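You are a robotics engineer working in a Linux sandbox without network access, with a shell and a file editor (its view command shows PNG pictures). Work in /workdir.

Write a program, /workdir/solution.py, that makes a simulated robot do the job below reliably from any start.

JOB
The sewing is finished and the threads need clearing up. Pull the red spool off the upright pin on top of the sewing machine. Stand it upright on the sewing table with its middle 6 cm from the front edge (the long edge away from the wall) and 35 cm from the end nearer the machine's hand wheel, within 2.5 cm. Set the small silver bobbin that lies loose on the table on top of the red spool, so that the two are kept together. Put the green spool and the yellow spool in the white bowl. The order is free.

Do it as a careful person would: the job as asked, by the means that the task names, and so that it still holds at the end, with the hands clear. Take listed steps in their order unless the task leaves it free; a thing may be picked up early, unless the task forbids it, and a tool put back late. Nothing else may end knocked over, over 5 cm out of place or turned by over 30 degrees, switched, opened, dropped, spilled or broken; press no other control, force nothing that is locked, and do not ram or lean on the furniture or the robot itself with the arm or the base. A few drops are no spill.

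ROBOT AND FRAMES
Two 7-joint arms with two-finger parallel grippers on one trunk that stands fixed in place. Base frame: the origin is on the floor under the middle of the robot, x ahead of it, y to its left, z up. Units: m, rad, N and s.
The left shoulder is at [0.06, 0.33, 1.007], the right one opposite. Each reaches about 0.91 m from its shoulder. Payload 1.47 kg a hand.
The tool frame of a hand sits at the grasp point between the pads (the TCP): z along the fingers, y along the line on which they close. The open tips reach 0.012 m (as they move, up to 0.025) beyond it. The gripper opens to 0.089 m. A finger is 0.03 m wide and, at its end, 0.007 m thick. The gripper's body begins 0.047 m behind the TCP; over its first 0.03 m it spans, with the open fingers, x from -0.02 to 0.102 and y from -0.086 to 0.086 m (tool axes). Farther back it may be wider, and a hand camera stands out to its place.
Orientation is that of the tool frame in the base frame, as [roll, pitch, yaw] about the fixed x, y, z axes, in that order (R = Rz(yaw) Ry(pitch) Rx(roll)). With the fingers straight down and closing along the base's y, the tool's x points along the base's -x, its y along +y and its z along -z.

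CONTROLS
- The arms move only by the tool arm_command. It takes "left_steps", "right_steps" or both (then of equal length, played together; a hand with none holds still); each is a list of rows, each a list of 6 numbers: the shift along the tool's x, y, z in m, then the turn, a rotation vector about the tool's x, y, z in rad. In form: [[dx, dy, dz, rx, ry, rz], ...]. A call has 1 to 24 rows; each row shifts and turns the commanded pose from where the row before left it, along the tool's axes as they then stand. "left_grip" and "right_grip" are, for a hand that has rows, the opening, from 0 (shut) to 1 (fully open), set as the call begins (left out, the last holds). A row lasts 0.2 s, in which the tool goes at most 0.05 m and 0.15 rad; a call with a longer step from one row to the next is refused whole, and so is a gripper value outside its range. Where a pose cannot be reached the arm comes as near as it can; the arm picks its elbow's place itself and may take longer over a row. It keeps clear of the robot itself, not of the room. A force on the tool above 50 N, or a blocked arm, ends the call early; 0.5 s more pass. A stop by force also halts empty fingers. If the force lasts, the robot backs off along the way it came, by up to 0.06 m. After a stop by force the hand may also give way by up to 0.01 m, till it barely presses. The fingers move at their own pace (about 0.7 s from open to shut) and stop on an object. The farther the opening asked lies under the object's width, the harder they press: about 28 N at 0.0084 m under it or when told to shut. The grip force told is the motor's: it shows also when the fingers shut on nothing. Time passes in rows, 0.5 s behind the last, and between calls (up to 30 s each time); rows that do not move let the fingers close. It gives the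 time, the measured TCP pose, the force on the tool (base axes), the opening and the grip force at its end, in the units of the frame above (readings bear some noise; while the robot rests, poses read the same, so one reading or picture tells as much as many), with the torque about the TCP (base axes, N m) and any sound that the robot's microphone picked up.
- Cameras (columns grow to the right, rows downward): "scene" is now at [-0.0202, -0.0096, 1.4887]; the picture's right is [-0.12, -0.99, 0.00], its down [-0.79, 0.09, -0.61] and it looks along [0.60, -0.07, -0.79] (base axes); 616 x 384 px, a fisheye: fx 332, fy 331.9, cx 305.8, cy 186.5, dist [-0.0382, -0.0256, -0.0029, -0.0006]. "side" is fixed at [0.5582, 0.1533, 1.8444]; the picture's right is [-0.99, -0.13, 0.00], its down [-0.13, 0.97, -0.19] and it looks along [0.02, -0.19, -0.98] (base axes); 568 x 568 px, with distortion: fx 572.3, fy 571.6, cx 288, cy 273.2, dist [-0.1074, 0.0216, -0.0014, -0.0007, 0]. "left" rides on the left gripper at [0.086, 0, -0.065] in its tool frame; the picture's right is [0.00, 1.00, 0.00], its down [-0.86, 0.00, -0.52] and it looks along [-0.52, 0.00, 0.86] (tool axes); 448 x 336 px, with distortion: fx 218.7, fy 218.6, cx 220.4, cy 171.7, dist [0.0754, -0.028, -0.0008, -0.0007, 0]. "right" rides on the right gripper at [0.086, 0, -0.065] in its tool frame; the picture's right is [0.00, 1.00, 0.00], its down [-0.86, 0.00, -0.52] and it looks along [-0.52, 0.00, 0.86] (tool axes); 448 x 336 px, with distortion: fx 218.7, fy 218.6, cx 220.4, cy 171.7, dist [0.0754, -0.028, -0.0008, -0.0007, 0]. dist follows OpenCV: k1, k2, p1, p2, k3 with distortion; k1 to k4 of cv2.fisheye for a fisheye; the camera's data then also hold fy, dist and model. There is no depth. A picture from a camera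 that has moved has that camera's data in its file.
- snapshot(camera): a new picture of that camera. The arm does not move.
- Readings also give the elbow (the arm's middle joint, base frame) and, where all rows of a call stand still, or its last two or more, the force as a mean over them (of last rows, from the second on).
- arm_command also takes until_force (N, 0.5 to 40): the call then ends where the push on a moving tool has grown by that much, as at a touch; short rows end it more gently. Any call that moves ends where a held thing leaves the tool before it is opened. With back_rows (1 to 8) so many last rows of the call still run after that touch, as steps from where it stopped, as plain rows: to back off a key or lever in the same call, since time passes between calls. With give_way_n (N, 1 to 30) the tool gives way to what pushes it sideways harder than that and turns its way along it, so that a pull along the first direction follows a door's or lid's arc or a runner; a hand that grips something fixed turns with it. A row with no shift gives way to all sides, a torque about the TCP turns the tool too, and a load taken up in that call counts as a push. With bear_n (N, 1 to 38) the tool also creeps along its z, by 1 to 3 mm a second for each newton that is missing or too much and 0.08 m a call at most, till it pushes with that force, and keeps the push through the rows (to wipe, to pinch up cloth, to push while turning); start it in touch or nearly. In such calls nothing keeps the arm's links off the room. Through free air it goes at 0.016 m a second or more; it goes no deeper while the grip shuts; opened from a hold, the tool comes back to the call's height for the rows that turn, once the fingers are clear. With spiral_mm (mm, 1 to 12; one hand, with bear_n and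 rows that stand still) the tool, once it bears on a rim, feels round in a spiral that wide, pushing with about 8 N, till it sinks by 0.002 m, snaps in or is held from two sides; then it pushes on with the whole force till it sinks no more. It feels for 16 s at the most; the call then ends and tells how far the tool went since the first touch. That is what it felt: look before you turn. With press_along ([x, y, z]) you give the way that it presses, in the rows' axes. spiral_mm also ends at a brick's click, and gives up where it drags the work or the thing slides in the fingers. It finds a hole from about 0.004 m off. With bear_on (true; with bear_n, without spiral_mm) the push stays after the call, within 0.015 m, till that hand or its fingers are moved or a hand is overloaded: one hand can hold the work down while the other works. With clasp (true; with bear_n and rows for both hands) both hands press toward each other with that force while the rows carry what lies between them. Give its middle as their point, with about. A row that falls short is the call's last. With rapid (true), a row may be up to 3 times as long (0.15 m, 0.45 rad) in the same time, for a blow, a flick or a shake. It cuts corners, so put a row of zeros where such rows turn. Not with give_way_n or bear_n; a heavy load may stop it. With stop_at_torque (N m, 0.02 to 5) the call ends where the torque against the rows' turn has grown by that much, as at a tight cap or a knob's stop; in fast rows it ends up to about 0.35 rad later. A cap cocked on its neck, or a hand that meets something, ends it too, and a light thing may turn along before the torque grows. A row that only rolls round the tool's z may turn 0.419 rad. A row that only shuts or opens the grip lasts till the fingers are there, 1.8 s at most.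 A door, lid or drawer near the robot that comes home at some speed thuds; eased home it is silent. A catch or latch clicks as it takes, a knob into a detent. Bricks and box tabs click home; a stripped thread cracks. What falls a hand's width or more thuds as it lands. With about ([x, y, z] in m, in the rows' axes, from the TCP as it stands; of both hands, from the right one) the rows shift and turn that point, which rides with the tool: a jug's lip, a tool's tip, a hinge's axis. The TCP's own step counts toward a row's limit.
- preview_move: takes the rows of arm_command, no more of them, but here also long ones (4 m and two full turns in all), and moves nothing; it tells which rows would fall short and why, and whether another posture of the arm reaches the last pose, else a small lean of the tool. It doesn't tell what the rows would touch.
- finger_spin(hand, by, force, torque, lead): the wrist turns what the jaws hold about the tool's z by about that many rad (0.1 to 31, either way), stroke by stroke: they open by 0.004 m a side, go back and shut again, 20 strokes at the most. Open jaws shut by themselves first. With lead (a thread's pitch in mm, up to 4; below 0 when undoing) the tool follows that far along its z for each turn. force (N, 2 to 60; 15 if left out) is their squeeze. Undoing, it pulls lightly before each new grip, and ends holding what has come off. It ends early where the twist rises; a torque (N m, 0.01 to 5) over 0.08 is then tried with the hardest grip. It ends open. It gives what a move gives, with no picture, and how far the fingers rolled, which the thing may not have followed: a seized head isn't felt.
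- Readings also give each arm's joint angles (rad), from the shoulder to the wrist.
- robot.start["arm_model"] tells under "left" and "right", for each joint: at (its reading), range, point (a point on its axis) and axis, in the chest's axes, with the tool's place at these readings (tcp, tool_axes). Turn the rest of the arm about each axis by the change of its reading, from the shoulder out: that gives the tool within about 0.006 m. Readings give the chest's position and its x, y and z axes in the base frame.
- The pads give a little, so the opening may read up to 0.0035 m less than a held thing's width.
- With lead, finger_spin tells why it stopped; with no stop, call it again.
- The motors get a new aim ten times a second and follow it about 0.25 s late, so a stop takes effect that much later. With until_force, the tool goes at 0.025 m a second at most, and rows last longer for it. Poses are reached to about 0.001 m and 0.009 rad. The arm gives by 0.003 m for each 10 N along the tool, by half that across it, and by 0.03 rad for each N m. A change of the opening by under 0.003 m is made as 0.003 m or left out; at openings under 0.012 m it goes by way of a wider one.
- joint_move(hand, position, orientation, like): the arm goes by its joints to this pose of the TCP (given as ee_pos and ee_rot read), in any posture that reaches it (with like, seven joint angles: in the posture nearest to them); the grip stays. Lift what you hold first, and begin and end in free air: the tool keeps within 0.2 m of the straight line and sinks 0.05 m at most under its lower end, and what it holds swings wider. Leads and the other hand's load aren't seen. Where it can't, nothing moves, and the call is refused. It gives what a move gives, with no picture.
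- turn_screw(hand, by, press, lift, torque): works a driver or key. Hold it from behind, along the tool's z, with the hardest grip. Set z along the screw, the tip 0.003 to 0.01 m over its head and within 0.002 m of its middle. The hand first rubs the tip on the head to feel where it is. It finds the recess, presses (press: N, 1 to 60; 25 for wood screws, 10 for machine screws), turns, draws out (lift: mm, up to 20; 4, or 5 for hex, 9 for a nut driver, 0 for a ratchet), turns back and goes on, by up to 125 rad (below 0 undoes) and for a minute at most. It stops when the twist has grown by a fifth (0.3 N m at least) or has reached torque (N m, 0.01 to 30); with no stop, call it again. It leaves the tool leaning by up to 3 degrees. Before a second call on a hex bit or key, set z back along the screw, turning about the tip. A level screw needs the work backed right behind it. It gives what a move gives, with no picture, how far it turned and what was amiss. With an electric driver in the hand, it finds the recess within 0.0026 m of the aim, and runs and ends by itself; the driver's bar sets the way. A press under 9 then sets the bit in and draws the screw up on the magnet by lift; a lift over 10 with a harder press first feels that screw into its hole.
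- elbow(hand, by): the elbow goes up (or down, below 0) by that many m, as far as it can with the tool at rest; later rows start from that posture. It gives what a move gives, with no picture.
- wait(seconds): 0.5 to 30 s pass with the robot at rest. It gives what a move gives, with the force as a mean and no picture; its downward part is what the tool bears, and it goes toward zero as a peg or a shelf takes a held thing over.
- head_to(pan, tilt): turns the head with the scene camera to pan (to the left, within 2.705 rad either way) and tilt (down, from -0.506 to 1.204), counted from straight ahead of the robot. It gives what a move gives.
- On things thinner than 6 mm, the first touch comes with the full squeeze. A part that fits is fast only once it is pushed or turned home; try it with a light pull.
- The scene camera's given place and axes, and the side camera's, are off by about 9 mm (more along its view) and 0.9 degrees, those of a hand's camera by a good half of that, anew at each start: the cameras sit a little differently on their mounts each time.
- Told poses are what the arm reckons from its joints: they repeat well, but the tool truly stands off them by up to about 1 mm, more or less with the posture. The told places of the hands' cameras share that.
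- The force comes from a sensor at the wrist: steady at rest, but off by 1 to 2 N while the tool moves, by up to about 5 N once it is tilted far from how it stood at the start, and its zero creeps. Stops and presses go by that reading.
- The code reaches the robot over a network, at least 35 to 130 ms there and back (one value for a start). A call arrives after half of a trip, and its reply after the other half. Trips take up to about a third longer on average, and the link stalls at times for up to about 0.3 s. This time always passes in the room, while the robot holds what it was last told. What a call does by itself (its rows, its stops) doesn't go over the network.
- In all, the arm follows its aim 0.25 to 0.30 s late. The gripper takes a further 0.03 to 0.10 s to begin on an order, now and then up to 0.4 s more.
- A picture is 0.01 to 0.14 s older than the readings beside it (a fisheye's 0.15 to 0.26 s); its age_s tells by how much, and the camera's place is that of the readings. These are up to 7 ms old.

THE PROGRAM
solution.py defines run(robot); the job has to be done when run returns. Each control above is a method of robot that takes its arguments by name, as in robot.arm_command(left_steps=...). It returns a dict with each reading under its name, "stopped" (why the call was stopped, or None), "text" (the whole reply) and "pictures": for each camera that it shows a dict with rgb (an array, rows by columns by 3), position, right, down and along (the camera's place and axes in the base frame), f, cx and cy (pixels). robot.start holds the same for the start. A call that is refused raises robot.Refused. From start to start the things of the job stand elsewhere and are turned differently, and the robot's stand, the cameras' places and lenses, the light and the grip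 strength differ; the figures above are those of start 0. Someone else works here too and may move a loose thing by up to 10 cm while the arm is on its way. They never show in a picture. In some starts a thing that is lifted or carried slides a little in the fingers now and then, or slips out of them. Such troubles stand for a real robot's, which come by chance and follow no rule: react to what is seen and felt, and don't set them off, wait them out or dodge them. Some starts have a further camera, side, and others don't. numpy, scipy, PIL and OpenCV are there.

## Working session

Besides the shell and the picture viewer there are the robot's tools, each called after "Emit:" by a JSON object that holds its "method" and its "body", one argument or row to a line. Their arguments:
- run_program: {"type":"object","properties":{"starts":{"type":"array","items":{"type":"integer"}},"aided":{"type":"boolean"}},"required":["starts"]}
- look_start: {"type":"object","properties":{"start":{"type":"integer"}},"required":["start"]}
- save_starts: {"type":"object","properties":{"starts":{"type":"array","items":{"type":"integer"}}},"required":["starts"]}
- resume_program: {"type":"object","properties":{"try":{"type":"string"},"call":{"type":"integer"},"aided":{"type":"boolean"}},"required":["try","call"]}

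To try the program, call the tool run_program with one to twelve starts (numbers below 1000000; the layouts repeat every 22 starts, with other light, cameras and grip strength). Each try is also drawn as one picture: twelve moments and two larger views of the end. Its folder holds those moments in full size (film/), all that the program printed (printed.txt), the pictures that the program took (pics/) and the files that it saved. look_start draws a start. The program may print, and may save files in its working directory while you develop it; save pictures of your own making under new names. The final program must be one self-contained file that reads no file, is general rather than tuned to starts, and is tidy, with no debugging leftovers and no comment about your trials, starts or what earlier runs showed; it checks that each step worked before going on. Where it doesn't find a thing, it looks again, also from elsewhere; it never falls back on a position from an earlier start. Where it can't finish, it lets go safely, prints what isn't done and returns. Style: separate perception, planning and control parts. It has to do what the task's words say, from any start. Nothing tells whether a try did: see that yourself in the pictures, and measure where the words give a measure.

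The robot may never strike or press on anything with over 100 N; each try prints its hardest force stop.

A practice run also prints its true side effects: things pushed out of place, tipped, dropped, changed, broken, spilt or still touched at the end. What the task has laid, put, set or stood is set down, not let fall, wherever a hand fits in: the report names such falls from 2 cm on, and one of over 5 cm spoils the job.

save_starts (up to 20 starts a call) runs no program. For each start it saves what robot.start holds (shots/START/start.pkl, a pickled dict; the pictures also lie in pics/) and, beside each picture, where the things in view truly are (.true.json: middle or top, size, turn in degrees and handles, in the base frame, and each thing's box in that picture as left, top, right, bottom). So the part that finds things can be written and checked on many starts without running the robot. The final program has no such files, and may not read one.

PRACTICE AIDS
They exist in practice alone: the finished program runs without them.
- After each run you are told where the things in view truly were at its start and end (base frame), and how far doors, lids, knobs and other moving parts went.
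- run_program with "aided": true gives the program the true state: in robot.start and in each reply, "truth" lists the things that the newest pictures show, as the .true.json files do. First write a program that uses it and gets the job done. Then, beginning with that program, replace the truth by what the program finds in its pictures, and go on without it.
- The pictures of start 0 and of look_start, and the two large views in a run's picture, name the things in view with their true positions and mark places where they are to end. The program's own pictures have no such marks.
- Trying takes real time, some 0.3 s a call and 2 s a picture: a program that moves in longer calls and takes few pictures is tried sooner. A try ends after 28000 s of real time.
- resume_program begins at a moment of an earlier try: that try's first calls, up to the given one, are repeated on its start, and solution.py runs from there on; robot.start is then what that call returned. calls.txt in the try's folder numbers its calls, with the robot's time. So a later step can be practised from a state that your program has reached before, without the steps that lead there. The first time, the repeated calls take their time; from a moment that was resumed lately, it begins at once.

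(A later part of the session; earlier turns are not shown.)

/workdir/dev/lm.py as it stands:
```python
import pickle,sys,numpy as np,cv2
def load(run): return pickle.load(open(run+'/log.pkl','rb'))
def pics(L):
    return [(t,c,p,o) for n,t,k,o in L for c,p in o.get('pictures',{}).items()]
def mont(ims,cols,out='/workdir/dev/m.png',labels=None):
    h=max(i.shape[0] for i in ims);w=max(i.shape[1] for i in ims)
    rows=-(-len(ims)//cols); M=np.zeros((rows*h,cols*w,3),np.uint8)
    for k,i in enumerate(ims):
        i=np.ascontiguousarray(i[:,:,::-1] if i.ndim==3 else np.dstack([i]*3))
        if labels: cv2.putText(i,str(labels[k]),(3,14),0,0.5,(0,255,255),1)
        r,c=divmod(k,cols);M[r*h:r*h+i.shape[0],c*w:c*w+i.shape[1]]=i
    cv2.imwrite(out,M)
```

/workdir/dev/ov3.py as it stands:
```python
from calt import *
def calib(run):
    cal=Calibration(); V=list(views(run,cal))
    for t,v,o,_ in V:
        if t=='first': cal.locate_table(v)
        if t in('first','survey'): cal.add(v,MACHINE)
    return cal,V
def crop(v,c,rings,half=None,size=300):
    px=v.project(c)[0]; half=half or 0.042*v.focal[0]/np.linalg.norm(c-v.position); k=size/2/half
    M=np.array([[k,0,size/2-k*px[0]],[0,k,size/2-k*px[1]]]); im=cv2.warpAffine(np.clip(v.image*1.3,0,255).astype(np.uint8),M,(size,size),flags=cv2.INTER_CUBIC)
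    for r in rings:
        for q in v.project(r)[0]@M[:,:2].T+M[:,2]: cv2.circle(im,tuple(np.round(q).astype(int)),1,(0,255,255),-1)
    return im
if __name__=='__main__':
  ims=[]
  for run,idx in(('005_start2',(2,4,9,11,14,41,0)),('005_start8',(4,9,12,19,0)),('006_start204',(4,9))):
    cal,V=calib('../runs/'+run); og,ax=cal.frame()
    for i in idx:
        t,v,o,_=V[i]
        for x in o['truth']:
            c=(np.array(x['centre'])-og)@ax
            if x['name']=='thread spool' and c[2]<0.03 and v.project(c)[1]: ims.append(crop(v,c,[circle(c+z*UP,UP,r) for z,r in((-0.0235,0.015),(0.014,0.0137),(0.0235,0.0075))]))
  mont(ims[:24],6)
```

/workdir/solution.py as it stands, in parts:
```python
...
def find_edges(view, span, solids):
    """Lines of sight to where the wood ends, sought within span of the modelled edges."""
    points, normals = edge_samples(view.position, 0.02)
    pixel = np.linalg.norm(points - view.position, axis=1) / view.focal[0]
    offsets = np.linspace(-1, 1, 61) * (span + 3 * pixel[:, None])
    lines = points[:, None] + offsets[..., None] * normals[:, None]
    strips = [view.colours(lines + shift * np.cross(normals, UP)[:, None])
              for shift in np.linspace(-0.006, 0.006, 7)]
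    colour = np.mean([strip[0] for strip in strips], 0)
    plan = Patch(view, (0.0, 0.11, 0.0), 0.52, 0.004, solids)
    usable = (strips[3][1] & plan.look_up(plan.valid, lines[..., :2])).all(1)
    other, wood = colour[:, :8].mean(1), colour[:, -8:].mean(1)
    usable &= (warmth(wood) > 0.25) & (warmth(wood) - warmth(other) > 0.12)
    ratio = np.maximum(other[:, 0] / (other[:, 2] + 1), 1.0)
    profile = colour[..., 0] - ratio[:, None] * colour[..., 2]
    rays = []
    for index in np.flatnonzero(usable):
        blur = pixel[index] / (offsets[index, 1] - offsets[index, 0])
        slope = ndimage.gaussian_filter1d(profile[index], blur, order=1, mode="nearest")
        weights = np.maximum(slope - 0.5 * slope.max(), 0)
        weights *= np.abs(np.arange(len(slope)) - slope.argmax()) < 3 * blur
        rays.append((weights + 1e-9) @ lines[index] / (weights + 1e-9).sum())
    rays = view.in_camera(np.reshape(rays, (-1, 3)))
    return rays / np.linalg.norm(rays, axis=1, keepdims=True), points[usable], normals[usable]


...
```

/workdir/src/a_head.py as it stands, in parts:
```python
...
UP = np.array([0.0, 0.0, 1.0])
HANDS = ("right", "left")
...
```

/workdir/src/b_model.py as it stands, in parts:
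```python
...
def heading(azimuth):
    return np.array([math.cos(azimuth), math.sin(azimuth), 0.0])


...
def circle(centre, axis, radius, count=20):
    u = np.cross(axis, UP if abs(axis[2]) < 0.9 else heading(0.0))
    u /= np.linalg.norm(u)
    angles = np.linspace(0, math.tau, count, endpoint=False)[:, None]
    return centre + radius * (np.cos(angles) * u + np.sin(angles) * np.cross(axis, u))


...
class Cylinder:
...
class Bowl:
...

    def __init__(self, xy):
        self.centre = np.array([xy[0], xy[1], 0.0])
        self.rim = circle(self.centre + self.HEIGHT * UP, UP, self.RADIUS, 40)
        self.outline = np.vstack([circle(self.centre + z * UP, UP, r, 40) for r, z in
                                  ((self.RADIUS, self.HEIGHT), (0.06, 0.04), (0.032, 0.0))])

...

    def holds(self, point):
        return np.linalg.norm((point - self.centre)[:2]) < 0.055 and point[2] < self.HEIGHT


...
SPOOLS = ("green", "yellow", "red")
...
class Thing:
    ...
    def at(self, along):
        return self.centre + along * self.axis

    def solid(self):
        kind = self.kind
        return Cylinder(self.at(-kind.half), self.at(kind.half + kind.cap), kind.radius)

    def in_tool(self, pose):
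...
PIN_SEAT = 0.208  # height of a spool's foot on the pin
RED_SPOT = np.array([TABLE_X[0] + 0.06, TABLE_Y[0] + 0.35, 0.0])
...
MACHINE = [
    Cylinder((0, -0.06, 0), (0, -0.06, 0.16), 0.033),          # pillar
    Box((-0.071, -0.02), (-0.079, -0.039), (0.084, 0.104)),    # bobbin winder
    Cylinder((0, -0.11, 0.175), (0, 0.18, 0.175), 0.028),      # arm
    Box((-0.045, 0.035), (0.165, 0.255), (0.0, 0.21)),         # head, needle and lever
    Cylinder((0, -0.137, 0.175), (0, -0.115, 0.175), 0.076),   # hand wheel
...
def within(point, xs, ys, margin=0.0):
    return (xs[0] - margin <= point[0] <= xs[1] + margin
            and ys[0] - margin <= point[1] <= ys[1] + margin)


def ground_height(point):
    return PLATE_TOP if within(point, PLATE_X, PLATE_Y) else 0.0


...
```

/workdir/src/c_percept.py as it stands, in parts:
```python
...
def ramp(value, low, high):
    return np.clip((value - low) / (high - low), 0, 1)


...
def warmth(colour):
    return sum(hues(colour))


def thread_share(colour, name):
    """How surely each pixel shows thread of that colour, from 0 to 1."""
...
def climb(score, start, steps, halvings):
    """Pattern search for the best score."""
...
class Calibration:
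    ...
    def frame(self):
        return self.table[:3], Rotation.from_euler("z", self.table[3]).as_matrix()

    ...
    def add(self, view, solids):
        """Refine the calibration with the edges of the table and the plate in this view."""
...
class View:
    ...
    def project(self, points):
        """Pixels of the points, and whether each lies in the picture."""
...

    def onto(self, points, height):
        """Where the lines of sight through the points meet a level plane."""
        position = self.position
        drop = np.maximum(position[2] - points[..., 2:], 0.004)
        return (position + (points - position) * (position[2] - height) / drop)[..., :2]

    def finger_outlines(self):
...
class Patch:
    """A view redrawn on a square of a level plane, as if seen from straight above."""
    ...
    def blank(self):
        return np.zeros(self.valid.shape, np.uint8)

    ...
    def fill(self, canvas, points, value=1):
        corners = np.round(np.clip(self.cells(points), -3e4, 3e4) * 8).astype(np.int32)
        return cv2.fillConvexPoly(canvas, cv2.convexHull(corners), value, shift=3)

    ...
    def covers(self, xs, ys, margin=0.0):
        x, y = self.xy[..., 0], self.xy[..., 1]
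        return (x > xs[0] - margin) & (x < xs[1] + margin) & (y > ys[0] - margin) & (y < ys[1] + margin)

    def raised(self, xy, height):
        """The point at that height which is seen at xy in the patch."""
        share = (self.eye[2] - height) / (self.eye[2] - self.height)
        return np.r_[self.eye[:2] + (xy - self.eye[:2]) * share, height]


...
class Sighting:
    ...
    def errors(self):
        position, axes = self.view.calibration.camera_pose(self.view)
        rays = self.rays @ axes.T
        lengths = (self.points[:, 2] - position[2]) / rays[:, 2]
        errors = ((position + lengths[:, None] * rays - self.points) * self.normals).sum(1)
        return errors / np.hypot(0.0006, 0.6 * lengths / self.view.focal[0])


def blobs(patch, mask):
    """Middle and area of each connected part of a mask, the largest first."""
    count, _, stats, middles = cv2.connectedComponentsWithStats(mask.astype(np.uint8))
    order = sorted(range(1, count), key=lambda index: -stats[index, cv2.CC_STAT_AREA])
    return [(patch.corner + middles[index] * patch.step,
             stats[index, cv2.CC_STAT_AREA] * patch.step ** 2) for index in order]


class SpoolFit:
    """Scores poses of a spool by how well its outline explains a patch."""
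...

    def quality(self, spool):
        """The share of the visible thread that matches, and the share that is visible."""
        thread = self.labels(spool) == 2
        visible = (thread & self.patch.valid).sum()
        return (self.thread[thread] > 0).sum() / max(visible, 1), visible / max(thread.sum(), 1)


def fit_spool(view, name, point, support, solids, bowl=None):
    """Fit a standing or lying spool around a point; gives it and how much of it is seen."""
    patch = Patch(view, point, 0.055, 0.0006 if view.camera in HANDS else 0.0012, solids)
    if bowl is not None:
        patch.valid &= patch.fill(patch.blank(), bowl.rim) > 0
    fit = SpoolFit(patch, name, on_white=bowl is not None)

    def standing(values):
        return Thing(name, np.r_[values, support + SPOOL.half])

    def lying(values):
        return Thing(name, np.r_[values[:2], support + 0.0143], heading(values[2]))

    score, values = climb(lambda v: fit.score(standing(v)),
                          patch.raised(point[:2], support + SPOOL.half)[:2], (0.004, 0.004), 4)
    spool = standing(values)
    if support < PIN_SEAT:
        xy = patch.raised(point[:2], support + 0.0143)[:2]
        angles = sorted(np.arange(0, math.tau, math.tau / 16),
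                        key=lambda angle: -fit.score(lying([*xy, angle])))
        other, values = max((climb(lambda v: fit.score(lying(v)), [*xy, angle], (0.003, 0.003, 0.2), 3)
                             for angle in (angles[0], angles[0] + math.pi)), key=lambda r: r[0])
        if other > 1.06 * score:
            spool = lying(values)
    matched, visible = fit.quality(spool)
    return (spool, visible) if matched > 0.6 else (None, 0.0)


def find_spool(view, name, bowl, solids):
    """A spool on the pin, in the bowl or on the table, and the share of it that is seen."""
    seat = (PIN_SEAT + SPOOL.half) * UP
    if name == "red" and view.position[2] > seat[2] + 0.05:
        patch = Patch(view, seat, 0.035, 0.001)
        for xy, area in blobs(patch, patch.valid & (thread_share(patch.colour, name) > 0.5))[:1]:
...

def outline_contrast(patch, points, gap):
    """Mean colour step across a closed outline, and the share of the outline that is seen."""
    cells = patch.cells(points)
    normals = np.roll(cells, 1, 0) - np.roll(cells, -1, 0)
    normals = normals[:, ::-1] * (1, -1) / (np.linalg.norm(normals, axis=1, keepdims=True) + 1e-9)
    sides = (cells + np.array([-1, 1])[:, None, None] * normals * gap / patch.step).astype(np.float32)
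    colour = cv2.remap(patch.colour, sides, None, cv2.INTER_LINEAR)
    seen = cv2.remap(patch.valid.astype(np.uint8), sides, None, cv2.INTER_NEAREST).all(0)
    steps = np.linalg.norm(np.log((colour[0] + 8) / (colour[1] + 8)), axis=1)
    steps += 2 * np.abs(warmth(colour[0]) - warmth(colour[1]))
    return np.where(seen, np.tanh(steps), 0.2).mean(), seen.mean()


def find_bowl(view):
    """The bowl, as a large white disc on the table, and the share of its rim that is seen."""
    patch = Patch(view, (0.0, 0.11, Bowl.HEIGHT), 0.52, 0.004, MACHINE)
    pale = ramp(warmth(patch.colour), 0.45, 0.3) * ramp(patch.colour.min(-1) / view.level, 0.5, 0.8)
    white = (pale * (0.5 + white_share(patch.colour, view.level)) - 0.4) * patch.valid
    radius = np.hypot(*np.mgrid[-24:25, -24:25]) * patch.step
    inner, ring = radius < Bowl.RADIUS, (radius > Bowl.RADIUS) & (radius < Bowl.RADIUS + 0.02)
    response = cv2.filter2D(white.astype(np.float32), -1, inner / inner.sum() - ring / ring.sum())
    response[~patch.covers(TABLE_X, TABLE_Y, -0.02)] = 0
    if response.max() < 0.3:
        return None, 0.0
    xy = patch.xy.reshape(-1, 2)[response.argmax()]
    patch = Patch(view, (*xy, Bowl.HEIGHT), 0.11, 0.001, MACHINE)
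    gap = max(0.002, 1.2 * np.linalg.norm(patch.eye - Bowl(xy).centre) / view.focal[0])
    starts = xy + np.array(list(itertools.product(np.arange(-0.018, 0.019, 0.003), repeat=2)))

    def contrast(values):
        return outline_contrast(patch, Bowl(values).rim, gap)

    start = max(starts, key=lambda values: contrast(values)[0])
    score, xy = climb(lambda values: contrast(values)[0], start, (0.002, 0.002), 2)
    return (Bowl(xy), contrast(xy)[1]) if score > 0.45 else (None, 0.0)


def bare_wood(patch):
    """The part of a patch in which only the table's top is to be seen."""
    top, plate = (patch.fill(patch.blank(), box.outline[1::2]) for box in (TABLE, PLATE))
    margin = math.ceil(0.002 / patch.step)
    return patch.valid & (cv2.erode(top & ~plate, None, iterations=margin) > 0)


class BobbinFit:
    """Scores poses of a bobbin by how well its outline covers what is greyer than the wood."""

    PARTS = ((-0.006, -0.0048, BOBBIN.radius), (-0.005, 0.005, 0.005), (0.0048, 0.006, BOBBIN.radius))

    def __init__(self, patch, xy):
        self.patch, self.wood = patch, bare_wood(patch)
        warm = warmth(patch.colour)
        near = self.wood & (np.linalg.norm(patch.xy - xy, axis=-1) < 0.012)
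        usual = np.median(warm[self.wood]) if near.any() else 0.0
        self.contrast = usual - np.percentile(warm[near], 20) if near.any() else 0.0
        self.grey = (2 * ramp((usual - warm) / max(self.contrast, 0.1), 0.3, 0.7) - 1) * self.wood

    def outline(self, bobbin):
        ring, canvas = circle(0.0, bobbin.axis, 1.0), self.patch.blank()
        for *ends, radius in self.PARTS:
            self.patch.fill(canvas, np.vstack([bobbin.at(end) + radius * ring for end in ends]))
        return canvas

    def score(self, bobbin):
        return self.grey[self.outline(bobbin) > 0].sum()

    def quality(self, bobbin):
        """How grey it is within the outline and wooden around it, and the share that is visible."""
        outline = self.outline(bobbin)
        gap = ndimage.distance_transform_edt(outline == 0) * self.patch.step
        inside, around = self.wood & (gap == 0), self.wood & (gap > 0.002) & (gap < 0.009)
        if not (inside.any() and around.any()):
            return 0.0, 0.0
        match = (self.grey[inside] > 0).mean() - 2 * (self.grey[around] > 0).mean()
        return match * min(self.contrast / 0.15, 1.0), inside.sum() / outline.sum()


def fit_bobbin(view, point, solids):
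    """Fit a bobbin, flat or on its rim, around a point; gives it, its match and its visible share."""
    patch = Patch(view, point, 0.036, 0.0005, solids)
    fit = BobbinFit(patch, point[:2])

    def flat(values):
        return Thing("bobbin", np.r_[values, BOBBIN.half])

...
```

```bash
cd /workdir && python3 - <<'E'
p='src/c_percept.py'; s=open(p).read()

# ---- spool fit: stray test, lying only from steep hand views
a=s.index("    def quality(self, spool):"); b=s.index("def outline_contrast(")
s=s[:a]+'''    def quality(self, spool):
        """How well the thread fills its outline and nothing around it, and the share that is visible."""
        labels = self.labels(spool)
        inside, around = self.patch.valid & (labels == 2), self.patch.surroundings(labels, 0.004)
        if not inside.any():
            return 0.0, 0.0
        stray = (self.thread[around] > 0).sum() / max(around.sum(), 1)
        return (self.thread[inside] > 0).mean() - stray, inside.sum() / (labels == 2).sum()


def fit_spool(view, name, point, support, solids, bowl=None):
    """Fit a standing or lying spool around a point; gives it and the share of it that is seen."""
    patch = Patch(view, point, 0.055, 0.0006 if view.camera in HANDS else 0.0012, solids)
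    if bowl is not None:
        patch.valid &= patch.fill(patch.blank(), bowl.rim) > 0
    fit = SpoolFit(patch, name, on_white=bowl is not None)

    def standing(values):
        return Thing(name, np.r_[values, support + SPOOL.half])

    def lying(values):
        return Thing(name, np.r_[values[:2], support + 0.0143], heading(values[2]))

    score, values = climb(lambda v: fit.score(standing(v)),
                          patch.raised(point[:2], support + SPOOL.half)[:2], (0.004, 0.004), 4)
    spool = standing(values)
    if support < PIN_SEAT:
        xy = patch.raised(point[:2], support + 0.0143)[:2]
        angle = max(np.arange(0, math.tau, math.tau / 16), key=lambda a: fit.score(lying([*xy, a])))
        other, values = max((climb(lambda v: fit.score(lying(v)), [*xy, a], (0.003, 0.003, 0.2), 3)
                             for a in (angle, angle + math.pi)), key=lambda result: result[0])
        # Seen aslant, a spool that lies along the line of sight looks like a standing one.
        if other - score > (0.06 if view.slant(point) < 0.5 else 0.4) * abs(score):
            spool = lying(values)
    match, visible = fit.quality(spool)
    return (spool, visible) if match > 0.5 else (None, 0.0)


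def spool_on_pin(view, name):
    seat = (PIN_SEAT + SPOOL.half) * UP
    if view.position[2] > seat[2] + 0.05:
        patch = Patch(view, seat, 0.035, 0.001)
        for xy, area in blobs(patch, patch.valid & (thread_share(patch.colour, name) > 0.5))[:1]:
            spool, visible = fit_spool(view, name, np.r_[xy, seat[2]], PIN_SEAT, ())
            if spool is not None and area > 2e-4 and np.linalg.norm(spool.centre[:2]) < 0.012:
                return spool, visible
    return None, 0.0


def find_spool(plan, name, bowl, solids):
    """A spool in the bowl or on the table, and the share of it that is seen."""
    view = plan.view
    mask = plan.valid & plan.covers(TABLE_X, TABLE_Y, 0.03) & (thread_share(plan.colour, name) > 0.5)
    for xy, area in blobs(plan, ndimage.binary_opening(mask, np.ones((2, 2))))[:3]:
        if not 1.2e-4 < area < 4e-3:
            continue
        point = plan.raised(xy, Bowl.FLOOR + SPOOL.half)
        if bowl is not None and bowl.holds(point):
            spool, visible = fit_spool(view, name, point, Bowl.FLOOR, solids, bowl)
            return (spool, visible) if spool is not None else (Thing(name, point), 0.5)
        hiding = solids + ([] if bowl is None else [bowl])
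        spool, visible = fit_spool(view, name, np.r_[xy, plan.height], ground_height(xy), hiding)
        if spool is not None and within(spool.centre, TABLE_X, TABLE_Y, 0.01):
            return spool, visible
    return None, 0.0


'''+s[b:]

s=s.replace('''    def onto(self, points, height):
        """Where the lines of sight through the points meet a level plane."""
        position = self.position
        drop = np.maximum(position[2] - points[..., 2:], 0.004)
        return (position + (points - position) * (position[2] - height) / drop)[..., :2]
''','''    def slant(self, point):
        """Angle between the vertical and the line of sight to a point."""
        offset = self.position - point
        return math.atan2(math.hypot(*offset[:2]), offset[2])

    def blur(self, point):
        """How far off a place may be that is measured in this view."""
        pixel = np.linalg.norm(self.position - point) / self.focal[0]
        return (0.001 + pixel) / max(math.cos(self.slant(point)), 0.2) ** 2

    def sees(self, solid, others):
        """The share of a solid that lies in the picture and is not hidden by the others."""
        if self.position[2] < solid.outline[:, 2].max() + 0.02:
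            return 0.0
        patch = Patch(self, solid.centre, 0.09, 0.0015, others)
        outline = patch.fill(patch.blank(), solid.outline) > 0
        return (outline & patch.valid).sum() / max(outline.sum(), 1)
''')
s=s.replace('''    def raised(self, xy, height):''','''    def surroundings(self, outline, gap):
        """The visible part of a band that runs around an outline at some gap."""
        distance = ndimage.distance_transform_edt(outline == 0) * self.step
        return self.valid & (distance > gap) & (distance < gap + 0.007)

    def raised(self, xy, height):''')

a=s.index("class BobbinFit:")
s=s[:a]+'''class BobbinFit:
    """Scores poses of a bobbin by how well its outline covers what is greyer than the wood."""

    # Two flanges and the core, each as (from, to, radius) along the axis.
    PARTS = ((-0.006, -0.0048, BOBBIN.radius), (-0.005, 0.005, 0.005), (0.0048, 0.006, BOBBIN.radius))

    def __init__(self, patch, xy):
        self.patch, self.wood = patch, bare_wood(patch)
        warm = warmth(patch.colour)
        near = self.wood & (np.linalg.norm(patch.xy - xy, axis=-1) < 0.012)
        usual = np.median(warm[self.wood]) if near.any() else 0.0
        self.contrast = usual - np.percentile(warm[near], 20) if near.any() else 0.0
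        self.grey = (2 * ramp((usual - warm) / max(self.contrast, 0.1), 0.3, 0.7) - 1) * self.wood

    def outline(self, bobbin):
        ring, canvas = circle(0.0, bobbin.axis, 1.0), self.patch.blank()
        for *ends, radius in self.PARTS:
            self.patch.fill(canvas, np.vstack([bobbin.at(end) + radius * ring for end in ends]))
        return canvas > 0

    def score(self, bobbin):
        return self.grey[self.outline(bobbin)].sum()

    def quality(self, bobbin):
        """How grey it is within the outline and wooden around it, and the share that is visible."""
        outline = self.outline(bobbin)
        inside, around = self.wood & outline, self.wood & self.patch.surroundings(outline, 0.002)
        if inside.sum() <= 0.35 * outline.sum() or not around.any():
            return 0.0, 0.0
        match = (self.grey[inside] > 0).mean() - 2 * (self.grey[around] > 0).mean()
        return match * min(self.contrast / 0.15, 1.0), self.patch.valid[outline].mean()


def fit_bobbin(view, point, solids):
    """Fit a bobbin, flat or on its rim, around a point; gives it, its match and its visible share."""
    patch = Patch(view, point, 0.036, 0.0005, solids)
    fit = BobbinFit(patch, point[:2])

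    def flat(values):
        return Thing("bobbin", np.r_[values, BOBBIN.half])

    def on_rim(values):
        return Thing("bobbin", np.r_[values[:2], BOBBIN.radius], heading(values[2]))

    score, values = climb(lambda v: fit.score(flat(v)), patch.raised(point[:2], BOBBIN.half)[:2],
                          (0.002, 0.002), 3)
    bobbin, xy = flat(values), patch.raised(point[:2], BOBBIN.radius)[:2]
    if fit.quality(bobbin)[0] < 0.85:
        other, values = max((climb(lambda v: fit.score(on_rim(v)), [*xy, angle], (0.002, 0.002, 0.3), 3)
                             for angle in np.arange(0, math.pi, math.pi / 4)), key=lambda result: result[0])
        if other - score > 0.12 * abs(score):
            bobbin = on_rim(values)
    return (bobbin, *fit.quality(bobbin))


def find_bobbin(view, solids):
    """The bobbin, as a small grey spot on the wood, and the share of it that is seen."""
    patch = Patch(view, (-0.05, -0.03, 1.5 * BOBBIN.half), 0.36, 0.0012, solids)
    wood = bare_wood(patch) & (np.linalg.norm(patch.xy - patch.eye[:2], axis=-1) < 0.4)
    radius = np.hypot(*np.mgrid[-20:21, -20:21]) * patch.step
    warm = (warmth(patch.colour) * wood).astype(np.float32)
    means = []
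    for kernel in (radius < 0.009, (radius > 0.015) & (radius < 0.024)):
        kernel = kernel / kernel.sum()
        share = cv2.filter2D(wood.astype(np.float32), -1, kernel)
        means.append(np.where(share > 0.3, cv2.filter2D(warm, -1, kernel) / (share + 1e-6), np.nan))
    response = np.nan_to_num(means[1] - means[0]) * wood
    peaks = np.flatnonzero((response == ndimage.maximum_filter(response, 21)) & (response > 0.08))
    fits = [fit_bobbin(view, np.r_[patch.xy.reshape(-1, 2)[peak], patch.height], solids)
            for peak in sorted(peaks, key=lambda index: -response.flat[index])[:6]]
    fits = [fit for fit in fits if fit[1] > 0.55 and fit[2] > 0.8]
    return max(fits, key=lambda fit: fit[1] * fit[2])[::2] if fits else (None, 0.0)


def bobbin_on_spool(view, spool):
    """The bobbin, if a grey disc that is wider than the spool's cap lies on a standing spool."""
    top = spool.at(SPOOL.half + 2 * BOBBIN.half)
    patch = Patch(view, top, 0.036, 0.0005)
    warm = warmth(patch.colour)
    radius = np.linalg.norm(patch.xy - top[:2], axis=-1)
    grey = patch.valid & (warm < np.percentile(warm[radius < 0.014], 15) + 0.15)

    def disc(xy):
        return circle(np.r_[xy, top[2]], UP, BOBBIN.radius, 32)

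    def greyness(xy):
        return grey[patch.fill(patch.blank(), disc(xy)) > 0].mean()

    def score(xy):
        return greyness(xy) + outline_contrast(patch, disc(xy), 0.0012)[0]

    ticks = np.arange(-0.008, 0.009, 0.004)
    start = max((top[:2] + shift for shift in itertools.product(ticks, ticks)), key=score)
    best, xy = climb(score, start, (0.002, 0.002), 2)
    DEBUG.append((greyness(xy), best - greyness(xy)))
    return Thing("bobbin", np.r_[xy, top[2] - BOBBIN.half]) if greyness(xy) > 0.8 and best > 1.35 else None


def held_bobbin(view, bobbin, azimuth):
    """The bobbin in the hand, which may have slid along the pads from where it was gripped."""
    top = bobbin.at(BOBBIN.half)
    patch = Patch(view, top, 0.03, 0.0004)

    def score(slide):
        rim = circle(top + slide * heading(azimuth), UP, BOBBIN.radius, 48)
        return outline_contrast(patch, rim, 0.0008)[0] - 4 * abs(slide)

    slide = max(np.arange(-0.012, 0.0121, 0.0004), key=score)
    DEBUG.append((slide, score(slide)))
    return replace(bobbin, centre=bobbin.centre + slide * heading(azimuth)) if score(slide) > 0.33 else bobbin


DEBUG = []


class Scene:
    """What is known of the bowl, the spools and the bobbin."""

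    def __init__(self):
        self.things, self.errors = {}, {}

    @property
    def bowl(self):
        return self.things.get("bowl")

    def solids(self, *but):
        return [thing.solid() for name, thing in self.things.items() if name not in but]

    def expect(self, thing):
        """Take it that a thing is there until a picture shows it."""
        self.things[thing.name], self.errors[thing.name] = thing, 0.004

    def forget(self, name):
        self.things.pop(name, None)

    def note(self, view, thing, visible):
        """Keep a sighting if it is sharp enough or shows that the thing has moved."""
        if thing is None or visible < 0.4:
            return False
        error = view.blur(thing.centre) / visible ** 2
        known = self.things.get(thing.name)
        if (known is None or error < max(self.errors[thing.name], 0.004)
                or np.linalg.norm(thing.centre - known.centre) > 2.5 * error):
            self.things[thing.name], self.errors[thing.name] = thing, error
        return True

    def update(self, view, held=None):
        """Take in a view; gives the names of the things that it shows."""
        hiding = MACHINE + ([] if held is None else [held.solid(0.006)])
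        seen = {"bowl"} if self.note(view, *find_bowl(view, hiding)) else set()
        plan = Patch(view, (0.0, 0.11, 0.03), 0.52, 0.002, hiding)
        for name in SPOOLS:
            if held is None or name != held.name:
                found = spool_on_pin(view, name) if name == "red" else (None, 0.0)
                if self.note(view, *(found if found[1] else find_spool(plan, name, self.bowl, hiding))):
                    seen.add(name)
        if view.camera in HANDS and (held is None or held.name != "bobbin"):
            if self.note(view, *self.seek_bobbin(view, hiding)):
                seen.add("bobbin")
        return seen

    def seek_bobbin(self, view, hiding):
        """Look on the red spool, then where the bobbin was, and if it has gone, everywhere."""
        red, known = self.things.get("red"), self.things.get("bobbin")
        if (red is not None and red.upright and red.bottom < 0.01 and view.slant(red.centre) < 0.65
                and view.sees(red.solid(), hiding + self.solids("red", "bobbin")) > 0.9):
            bobbin = bobbin_on_spool(view, red)
            if bobbin is not None:
                return bobbin, 1.0
            if known is not None and known.bottom > SPOOL.half:
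                known = self.forget("bobbin")
        hiding = hiding + [thing.solid(0.002) for name, thing in self.things.items() if name != "bobbin"]
        if known is not None:
            if known.bottom > SPOOL.half or view.blur(known.centre) > 0.006:
                return None, 0.0
            bobbin, match, visible = fit_bobbin(view, known.centre, hiding)
            if match > 0.5:
                return bobbin, visible
            if view.sees(known.solid(), hiding) < 0.9:
                return None, 0.0
            self.forget("bobbin")
        return find_bobbin(view, hiding)
'''
s=s.replace("def find_bowl(view):","def find_bowl(view, solids):").replace("0.52, 0.004, MACHINE)\n    pale","0.52, 0.004, solids)\n    pale").replace("0.11, 0.001, MACHINE)","0.11, 0.001, solids)")
open(p,'w').write(s)

p='src/b_model.py'; s=open(p).read()
s=s.replace('''    def solid(self):
        kind = self.kind
        return Cylinder(self.at(-kind.half), self.at(kind.half + kind.cap), kind.radius)
''','''    def solid(self, margin=0.0):
        half = self.kind.half + margin
        return Cylinder(self.at(-half), self.at(half + self.kind.cap), self.kind.radius + margin)

    def distance(self, other):
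        """How far this thing is from another pose of it."""
        turn = np.linalg.norm(np.cross(self.axis, other.axis))
        return np.linalg.norm(self.centre - other.centre) + self.kind.radius * turn
''')
s=s.replace('''    def __init__(self, xy):
        self.centre = np.array([xy[0], xy[1], 0.0])''','''    name = "bowl"

    def __init__(self, xy):
        self.centre = np.array([xy[0], xy[1], 0.0])''')
s=s.replace('''    def holds(self, point):''','''    def solid(self, margin=0.0):
        grown = Bowl(self.centre)
        grown.outline = np.vstack([self.outline + margin * heading(a) for a in np.arange(4) * math.pi / 2])
        return grown

    def holds(self, point):''')
open(p,'w').write(s)
E
cat > dev/stack.py <<'E'
from ov3 import *
import pe
for run in sys.argv[1:]:
    cal,V=calib(run); og,ax=cal.frame(); out=[]
    for t,v,o,last in V:
        if v.camera=='scene': continue
        T=lambda n:[(np.array(x['centre'])-og)@ax for x in o['truth'] if x['name']==n]
        red=[c for c in T('thread spool') if np.linalg.norm(c-RED_SPOT-0.0235*UP)<0.06 and c[2]<0.03]
        if t in('redleft','bobbinlook','bobbinleft','end','bobbinhover') and red and v.project(red[0])[1]:
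            r=Thing('red',np.r_[red[0][:2],0.0235]); b=bobbin_on_spool(v,r); g=pe.DEBUG[-1]; on=bool(T('bobbin')) and abs(T('bobbin')[0][2]-0.053)<0.005
            out.append(f"{t[-5:]} {'ON' if on else 'no'} sl{v.slant(r.centre):.1f} g{g[0]:.2f} c{g[1]:.2f}"+(f" e{np.linalg.norm((b.centre-T('bobbin')[0])[:2])*1e3:.0f}" if b else ''))
        if t in('bobbinlook','bobbinlift','bobbinabove') and T('bobbin') and T('bobbin')[0][2]>0.012:
            R=Rotation.from_euler('xyz',last[v.camera+'_ee_rot']).as_matrix(); held_bobbin(v,Thing('bobbin',T('bobbin')[0]),math.atan2(R[0,1],-R[1,1])); g=pe.DEBUG[-1]; out.append(f"[H {g[0]*1e3:.1f} {g[1]:.2f}]")
    print(run[-3:],' | '.join(out))
E
cd dev; python3 stack.py ../runs/00[56]*
```

```text
rt2 dleft no sl0.1 g0.44 c0.81 | [H 1.2 0.37] | nlook no sl0.3 g0.46 c0.65 | [H 1.2 0.42] | [H 0.8 0.47] | nleft ON sl0.0 g0.81 c0.93 e2 | end ON sl0.5 g0.91 c0.71 e2 | end ON sl0.0 g0.81 c0.91 e1
rt8 dleft no sl0.2 g0.45 c0.77 | [H 0.4 0.51] | nlook no sl0.0 g0.45 c0.69 | [H 0.4 0.49] | [H -0.0 0.50] | nleft ON sl0.2 g0.85 c0.86 e1 | end ON sl0.6 g0.87 c0.70 e4 | end ON sl0.1 g0.79 c0.91
105 
204 dleft no sl0.1 g0.45 c0.81 | nlook no sl0.0 g0.45 c0.66 | end no sl0.6 g0.50 c0.61 | end no sl0.1 g0.45 c0.73
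313 dleft no sl0.1 g0.46 c0.81 | [H 0.4 0.48] | nlook no sl0.0 g0.45 c0.68 | [H 1.2 0.48] | [H 0.4 0.50] | nleft ON sl0.2 g0.87 c0.85 e2 | end ON sl0.6 g0.90 c0.68 e2 | end ON sl0.1 g0.84 c0.88 e1
412 dleft no sl0.1 g0.45 c0.82 | hover no sl0.4 g0.47 c0.65 | [H -1.2 0.44] | nlook no sl0.0 g0.46 c0.68 | [H -0.4 0.41] | [H -1.2 0.44] | nleft ON sl0.1 g0.85 c0.83 e1 | end ON sl0.5 g0.86 c0.69 e3 | end ON sl0.1 g0.79 c0.84
520 dleft no sl0.1 g0.44 c0.85 | [H -1.6 0.43] | nlook no sl0.3 g0.46 c0.57 | [H -1.6 0.45] | [H -1.6 0.43] | nleft ON sl0.1 g0.89 c0.86 e2 | end ON sl0.5 g0.89 c0.70 e4 | end ON sl0.0 g0.82 c0.93 e2
627 dleft no sl0.0 g0.47 c0.79 | [H 2.0 0.44] | nlook no sl0.0 g0.48 c0.71 | [H 3.2 0.47] | [H 1.6 0.47] | nleft ON sl0.2 g0.83 c0.82 e3 | end ON sl0.6 g0.83 c0.64 e2 | end ON sl0.1 g0.84 c0.80 e2
770 dleft no sl0.0 g0.46 c0.74 | hover no sl0.8 g0.57 c0.61 | [H -0.0 0.46] | nlook no sl0.4 g0.47 c0.56 | [H -2.0 0.47] | [H -1.6 0.44] | nleft ON sl0.2 g0.85 c0.84 e2 | end ON sl0.5 g0.87 c0.70 e4 | end ON sl0.1 g0.80 c0.91
865 dleft no sl0.0 g0.45 c0.78 | hover no sl0.9 g0.93 c0.20 | [H 0.8 0.51] | nlook no sl0.5 g0.04 c0.39 | [H 1.2 0.45] | [H 0.8 0.43] | nleft ON sl0.4 g0.95 c0.69 e2 | end ON sl0.5 g0.94 c0.61 e4 | end ON sl0.2 g0.59 c0.66
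```

```bash
cd /workdir && wc -l src/*.py dev/*.py && cat src/a_head.py src/b_model.py
```

```text
    33 src/a_head.py
   230 src/b_model.py
   623 src/c_percept.py
   251 src/d_plan.py
   124 src/e_ctrl.py
    63 dev/base.py
    12 dev/bob.py
    22 dev/calt.py
    30 dev/cstat.py
    34 dev/det.py
    17 dev/dims.py
    18 dev/dims2.py
    26 dev/e1.py
    38 dev/e2.py
    75 dev/f_aided.py
    31 dev/ik.py
    23 dev/iksim.py
    10 dev/lay.py
    12 dev/lm.py
    15 dev/mont.py
    34 dev/ov1.py
    55 dev/ov2.py
    23 dev/ov3.py
    25 dev/paths.py
    35 dev/pe.py
    26 dev/plantest.py
    23 dev/ready.py
    21 dev/shape.py
    14 dev/stack.py
    10 dev/summ.py
  1953 total
"""Clear up the threads at a sewing table.

The green and the yellow spool go into the bowl, the red spool goes from the machine's pin to
its spot on the table, and the bobbin goes on top of the red spool.

Parts: models (shapes of the furniture, the things and the hand), perception (camera
calibration against the table's edges, finding things), planning (grasps, placements, routes),
control (moves, touch, grip) and the job itself.

Perception and planning work in the table frame. Its origin lies on the table top under the
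machine's spool pin, x points to the wall, y away from the hand wheel and z up. A hand's pose is
[x, y, z, azimuth, tilt]: the jaws close along a level line, and the fingers lean by the tilt
from straight down toward the azimuth, with the camera on the far side.
"""
import itertools
import math
from dataclasses import dataclass, field, replace

import cv2
import numpy as np
from scipy import ndimage
from scipy.optimize import least_squares
from scipy.sparse.csgraph import dijkstra
from scipy.spatial.transform import Rotation

UP = np.array([0.0, 0.0, 1.0])
HANDS = ("right", "left")


class Trouble(Exception):
    """A step did not work; the job looks again and goes on from what it sees."""


# ======================================================================================
# Models
# ======================================================================================

def heading(azimuth):
    return np.array([math.cos(azimuth), math.sin(azimuth), 0.0])


def wrap(angle):
    return (angle + math.pi) % math.tau - math.pi


def circle(centre, axis, radius, count=20):
    u = np.cross(axis, UP if abs(axis[2]) < 0.9 else heading(0.0))
    u /= np.linalg.norm(u)
    angles = np.linspace(0, math.tau, count, endpoint=False)[:, None]
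    return centre + radius * (np.cos(angles) * u + np.sin(angles) * np.cross(axis, u))


class Box:
    def __init__(self, xs, ys, zs):
        low, high = np.array([xs, ys, zs], float).T
        self.centre, self.half = (low + high) / 2, (high - low) / 2
        self.outline = np.array(list(itertools.product(xs, ys, zs)), float)

    def distance(self, points):
        gap = np.abs(points - self.centre) - self.half
        return np.linalg.norm(np.maximum(gap, 0), axis=-1) + np.minimum(gap.max(-1), 0)


class Cylinder:
    def __init__(self, start, end, radius):
        start, end = np.array(start, float), np.array(end, float)
        self.centre, self.half = (start + end) / 2, np.linalg.norm(end - start) / 2
        self.axis, self.radius = (end - self.centre) / self.half, radius
        self.outline = np.vstack([circle(point, self.axis, radius) for point in (start, end)])

    def distance(self, points):
        offset = points - self.centre
        along = offset @ self.axis
        across = np.sqrt(np.maximum((offset ** 2).sum(-1) - along ** 2, 0)) - self.radius
        along = np.abs(along) - self.half
        inside = np.minimum(np.maximum(along, across), 0)
        return np.hypot(np.maximum(along, 0), np.maximum(across, 0)) + inside


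class Bowl:
    RADIUS, HEIGHT, FLOOR, WALL = 0.067, 0.068, 0.019, 0.004
    PROFILE = np.array([(0.0, 0.015), (0.034, 0.015), (0.05, 0.026), (0.06, 0.043), (0.065, 0.065)])

    name = "bowl"

    def __init__(self, xy):
        self.centre = np.array([xy[0], xy[1], 0.0])
        self.rim = circle(self.centre + self.HEIGHT * UP, UP, self.RADIUS, 40)
        self.outline = np.vstack([circle(self.centre + z * UP, UP, r, 40) for r, z in
                                  ((self.RADIUS, self.HEIGHT), (0.06, 0.04), (0.032, 0.0))])

    def distance(self, points):
        offset = points - self.centre
        r, z = np.hypot(offset[..., 0], offset[..., 1]), offset[..., 2]
        nearest = np.inf
        for (r0, z0), (dr, dz) in zip(self.PROFILE, np.diff(self.PROFILE, axis=0)):
            share = np.clip(((r - r0) * dr + (z - z0) * dz) / (dr ** 2 + dz ** 2), 0, 1)
            nearest = np.minimum(nearest, np.hypot(r - r0 - share * dr, z - z0 - share * dz))
        return nearest - self.WALL

    def solid(self, margin=0.0):
        grown = Bowl(self.centre)
        grown.outline = np.vstack([self.outline + margin * heading(a) for a in np.arange(4) * math.pi / 2])
        return grown

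    def holds(self, point):
        return np.linalg.norm((point - self.centre)[:2]) < 0.055 and point[2] < self.HEIGHT


@dataclass(frozen=True)
class Kind:
    radius: float
    half: float        # half its length
    cap: float         # how far a cap stands out at its top
    width: float       # between the jaws when held
    tip_height: float  # of the finger tips over its foot when it is gripped upright


SPOOL = Kind(radius=0.015, half=0.0235, cap=0.0045, width=0.0272, tip_height=0.019)
BOBBIN = Kind(radius=0.0105, half=0.006, cap=0.0, width=0.0207, tip_height=0.002)
SPOOLS = ("green", "yellow", "red")


@dataclass
class Thing:
    name: str
    centre: np.ndarray
    axis: np.ndarray = field(default_factory=UP.copy)  # from its foot to its top

    @property
    def kind(self):
        return SPOOL if self.name in SPOOLS else BOBBIN

    @property
    def upright(self):
        return self.axis[2] > 0.9

    @property
    def bottom(self):
        level = math.hypot(*self.axis[:2])
        return self.centre[2] - self.kind.half * abs(self.axis[2]) - self.kind.radius * level

    def at(self, along):
        return self.centre + along * self.axis

    def solid(self, margin=0.0):
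        half = self.kind.half + margin
        return Cylinder(self.at(-half), self.at(half + self.kind.cap), self.kind.radius + margin)

    def distance(self, other):
        """How far this thing is from another pose of it."""
        turn = np.linalg.norm(np.cross(self.axis, other.axis))
        return np.linalg.norm(self.centre - other.centre) + self.kind.radius * turn

    def in_tool(self, pose):
        axes = tool_axes(pose)
        return Thing(self.name, (self.centre - pose[:3]) @ axes, self.axis @ axes)

    def from_tool(self, pose):
        axes = tool_axes(pose)
        return Thing(self.name, pose[:3] + axes @ self.centre, axes @ self.axis)


USUAL_TABLE_HEIGHT = 0.76
TABLE_X, TABLE_Y = (-0.24, 0.24), (-0.37, 0.59)
PLATE_X, PLATE_Y, PLATE_TOP = (-0.09, 0.09), (-0.13, 0.26), 0.004
PIN_SEAT = 0.208  # height of a spool's foot on the pin
RED_SPOT = np.array([TABLE_X[0] + 0.06, TABLE_Y[0] + 0.35, 0.0])

TABLE = Box(TABLE_X, TABLE_Y, (-0.3, 0.0))
PLATE = Box(np.add(PLATE_X, (-0.001, 0.001)), np.add(PLATE_Y, (-0.001, 0.001)), (-0.1, PLATE_TOP))
BOLTS = [Cylinder((x, y, 0.0), (x, y, 0.008), 0.009)
         for x in (-0.075, 0.075) for y in (-0.1125, 0.04)]
MACHINE = [
    Cylinder((0, -0.06, 0), (0, -0.06, 0.16), 0.033),          # pillar
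    Box((-0.071, -0.02), (-0.079, -0.039), (0.084, 0.104)),    # bobbin winder
    Cylinder((0, -0.11, 0.175), (0, 0.18, 0.175), 0.028),      # arm
    Box((-0.045, 0.035), (0.165, 0.255), (0.0, 0.21)),         # head, needle and lever
    Cylinder((0, -0.137, 0.175), (0, -0.115, 0.175), 0.076),   # hand wheel
    Cylinder((0, -0.195, 0.11), (0, -0.13, 0.11), 0.011),      # crank
    Cylinder((0, 0, 0.19), (0, 0, 0.221), 0.021),              # seat of the pin
]
ROOM = [
    Box((0.24, 0.6), (-2, 2), (-1, 2)),                        # wall
    Box((0.07, 0.3), (-0.1, 0.33), (0.34, 0.7)),               # cabinet over the machine
    Box((-0.16, 0.03), (-0.6, -0.46), (0.1, 0.16)),            # nose of the ironing board
    Box((-0.28, 0.2), (-1.5, -0.56), (-1, 0.16)),              # ironing board
    Box((-0.3, 0.3), (0.6, 1.5), (-1, 0.22)),                  # shelf beside the table
]


def within(point, xs, ys, margin=0.0):
    return (xs[0] - margin <= point[0] <= xs[1] + margin
            and ys[0] - margin <= point[1] <= ys[1] + margin)


def ground_height(point):
    return PLATE_TOP if within(point, PLATE_X, PLATE_Y) else 0.0


def tool_axes(poses):
    """The tool's axes, as columns, for one pose or an array of them."""
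    poses = np.asarray(poses, float)
    ca, sa, ct, st = (f(poses[..., i]) for i in (3, 4) for f in (np.cos, np.sin))
    x = np.stack([ca * ct, sa * ct, st], -1)
    y = np.stack([sa, -ca, np.zeros_like(ca)], -1)
    z = np.stack([ca * st, sa * st, -ct], -1)
    return np.stack([x, y, z], -1)


def shifted(pose, shift):
    return pose + np.r_[shift, 0.0, 0.0]


FINGER_HALF_WIDTH = 0.015
CAMERA_IN_TOOL = np.array([0.086, 0.0, -0.065])
WRIST_BACK, WRIST_OFFSET = 0.247, 0.076


def finger_tip(opening):
    """How far the tips reach beyond the TCP; the linkage pushes them out as they close."""
    return math.sqrt(0.055 ** 2 - (opening / 2 - 0.009) ** 2) - 0.0303


def finger_outlines(opening):
    """Corners of the fingers' tips and roots in the tool frame."""
    tip, half = finger_tip(opening), FINGER_HALF_WIDTH
    return [Box((-half, half), (side * opening / 2, side * (opening / 2 + thick)), zs).outline
            for side in (-1, 1)
            for thick, zs in ((0.007, (tip - 0.02, tip)), (0.012, (tip - 0.04, tip - 0.016)),
                              (0.036, (tip - 0.075, tip - 0.04)))]


def hand_spheres(opening):
    """Spheres (x, y, z, radius) in the tool frame that cover the hand and any wrist posture."""
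    tip, gap = finger_tip(opening), opening / 2
    spheres = []
    for side in (-1, 1):
        for x in np.linspace(-FINGER_HALF_WIDTH, FINGER_HALF_WIDTH, 4):
            spheres += [(x, side * (gap + out), tip - back, 0.0) for out, back in
                        ((0, 0), (0.007, 0), (0, 0.01), (0.007, 0.01), (0, 0.02), (0.012, 0.018),
                         (0, 0.03), (0.012, 0.03))]
        for x in (-0.005, 0.005):
            spheres += [(x, side * (gap + 0.012), tip - 0.046, 0.012),
                        (x, side * (gap + 0.026), tip - 0.061, 0.012),
                        (x, side * (gap / 2 + 0.031), tip / 2 - 0.076, 0.012)]
        spheres += [(0, side * 0.01, -0.064, 0.02), (0, side * 0.03, -0.064, 0.02),
                    (0, side * 0.023, -0.09, 0.03), (0, side * 0.014, -0.12, 0.038)]
    spheres += [(0, 0, -0.095, 0.033), (*CAMERA_IN_TOOL, 0.023),
                (0.065, 0, -0.09, 0.012), (0.048, 0, -0.108, 0.012)]
    spheres += [(0, 0, z, 0.042) for z in (-0.15, -0.18, -0.21)]
    for offset, back, radius in ((WRIST_OFFSET, WRIST_BACK, 0.047), (0.035, 0.22, 0.045)):
        spheres += [(*point, radius) for point in circle(-back * UP, UP, offset, 10)]
    return np.array(spheres)


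def held_points(held):
    """Points on a held thing, as spheres of no radius in the tool frame."""
    rings = [circle(held.at(share * held.kind.half), held.axis, held.kind.radius, 10)
             for share in (-1, 0, 1)]
    return np.pad(np.vstack(rings), ((0, 0), (0, 1)))
```

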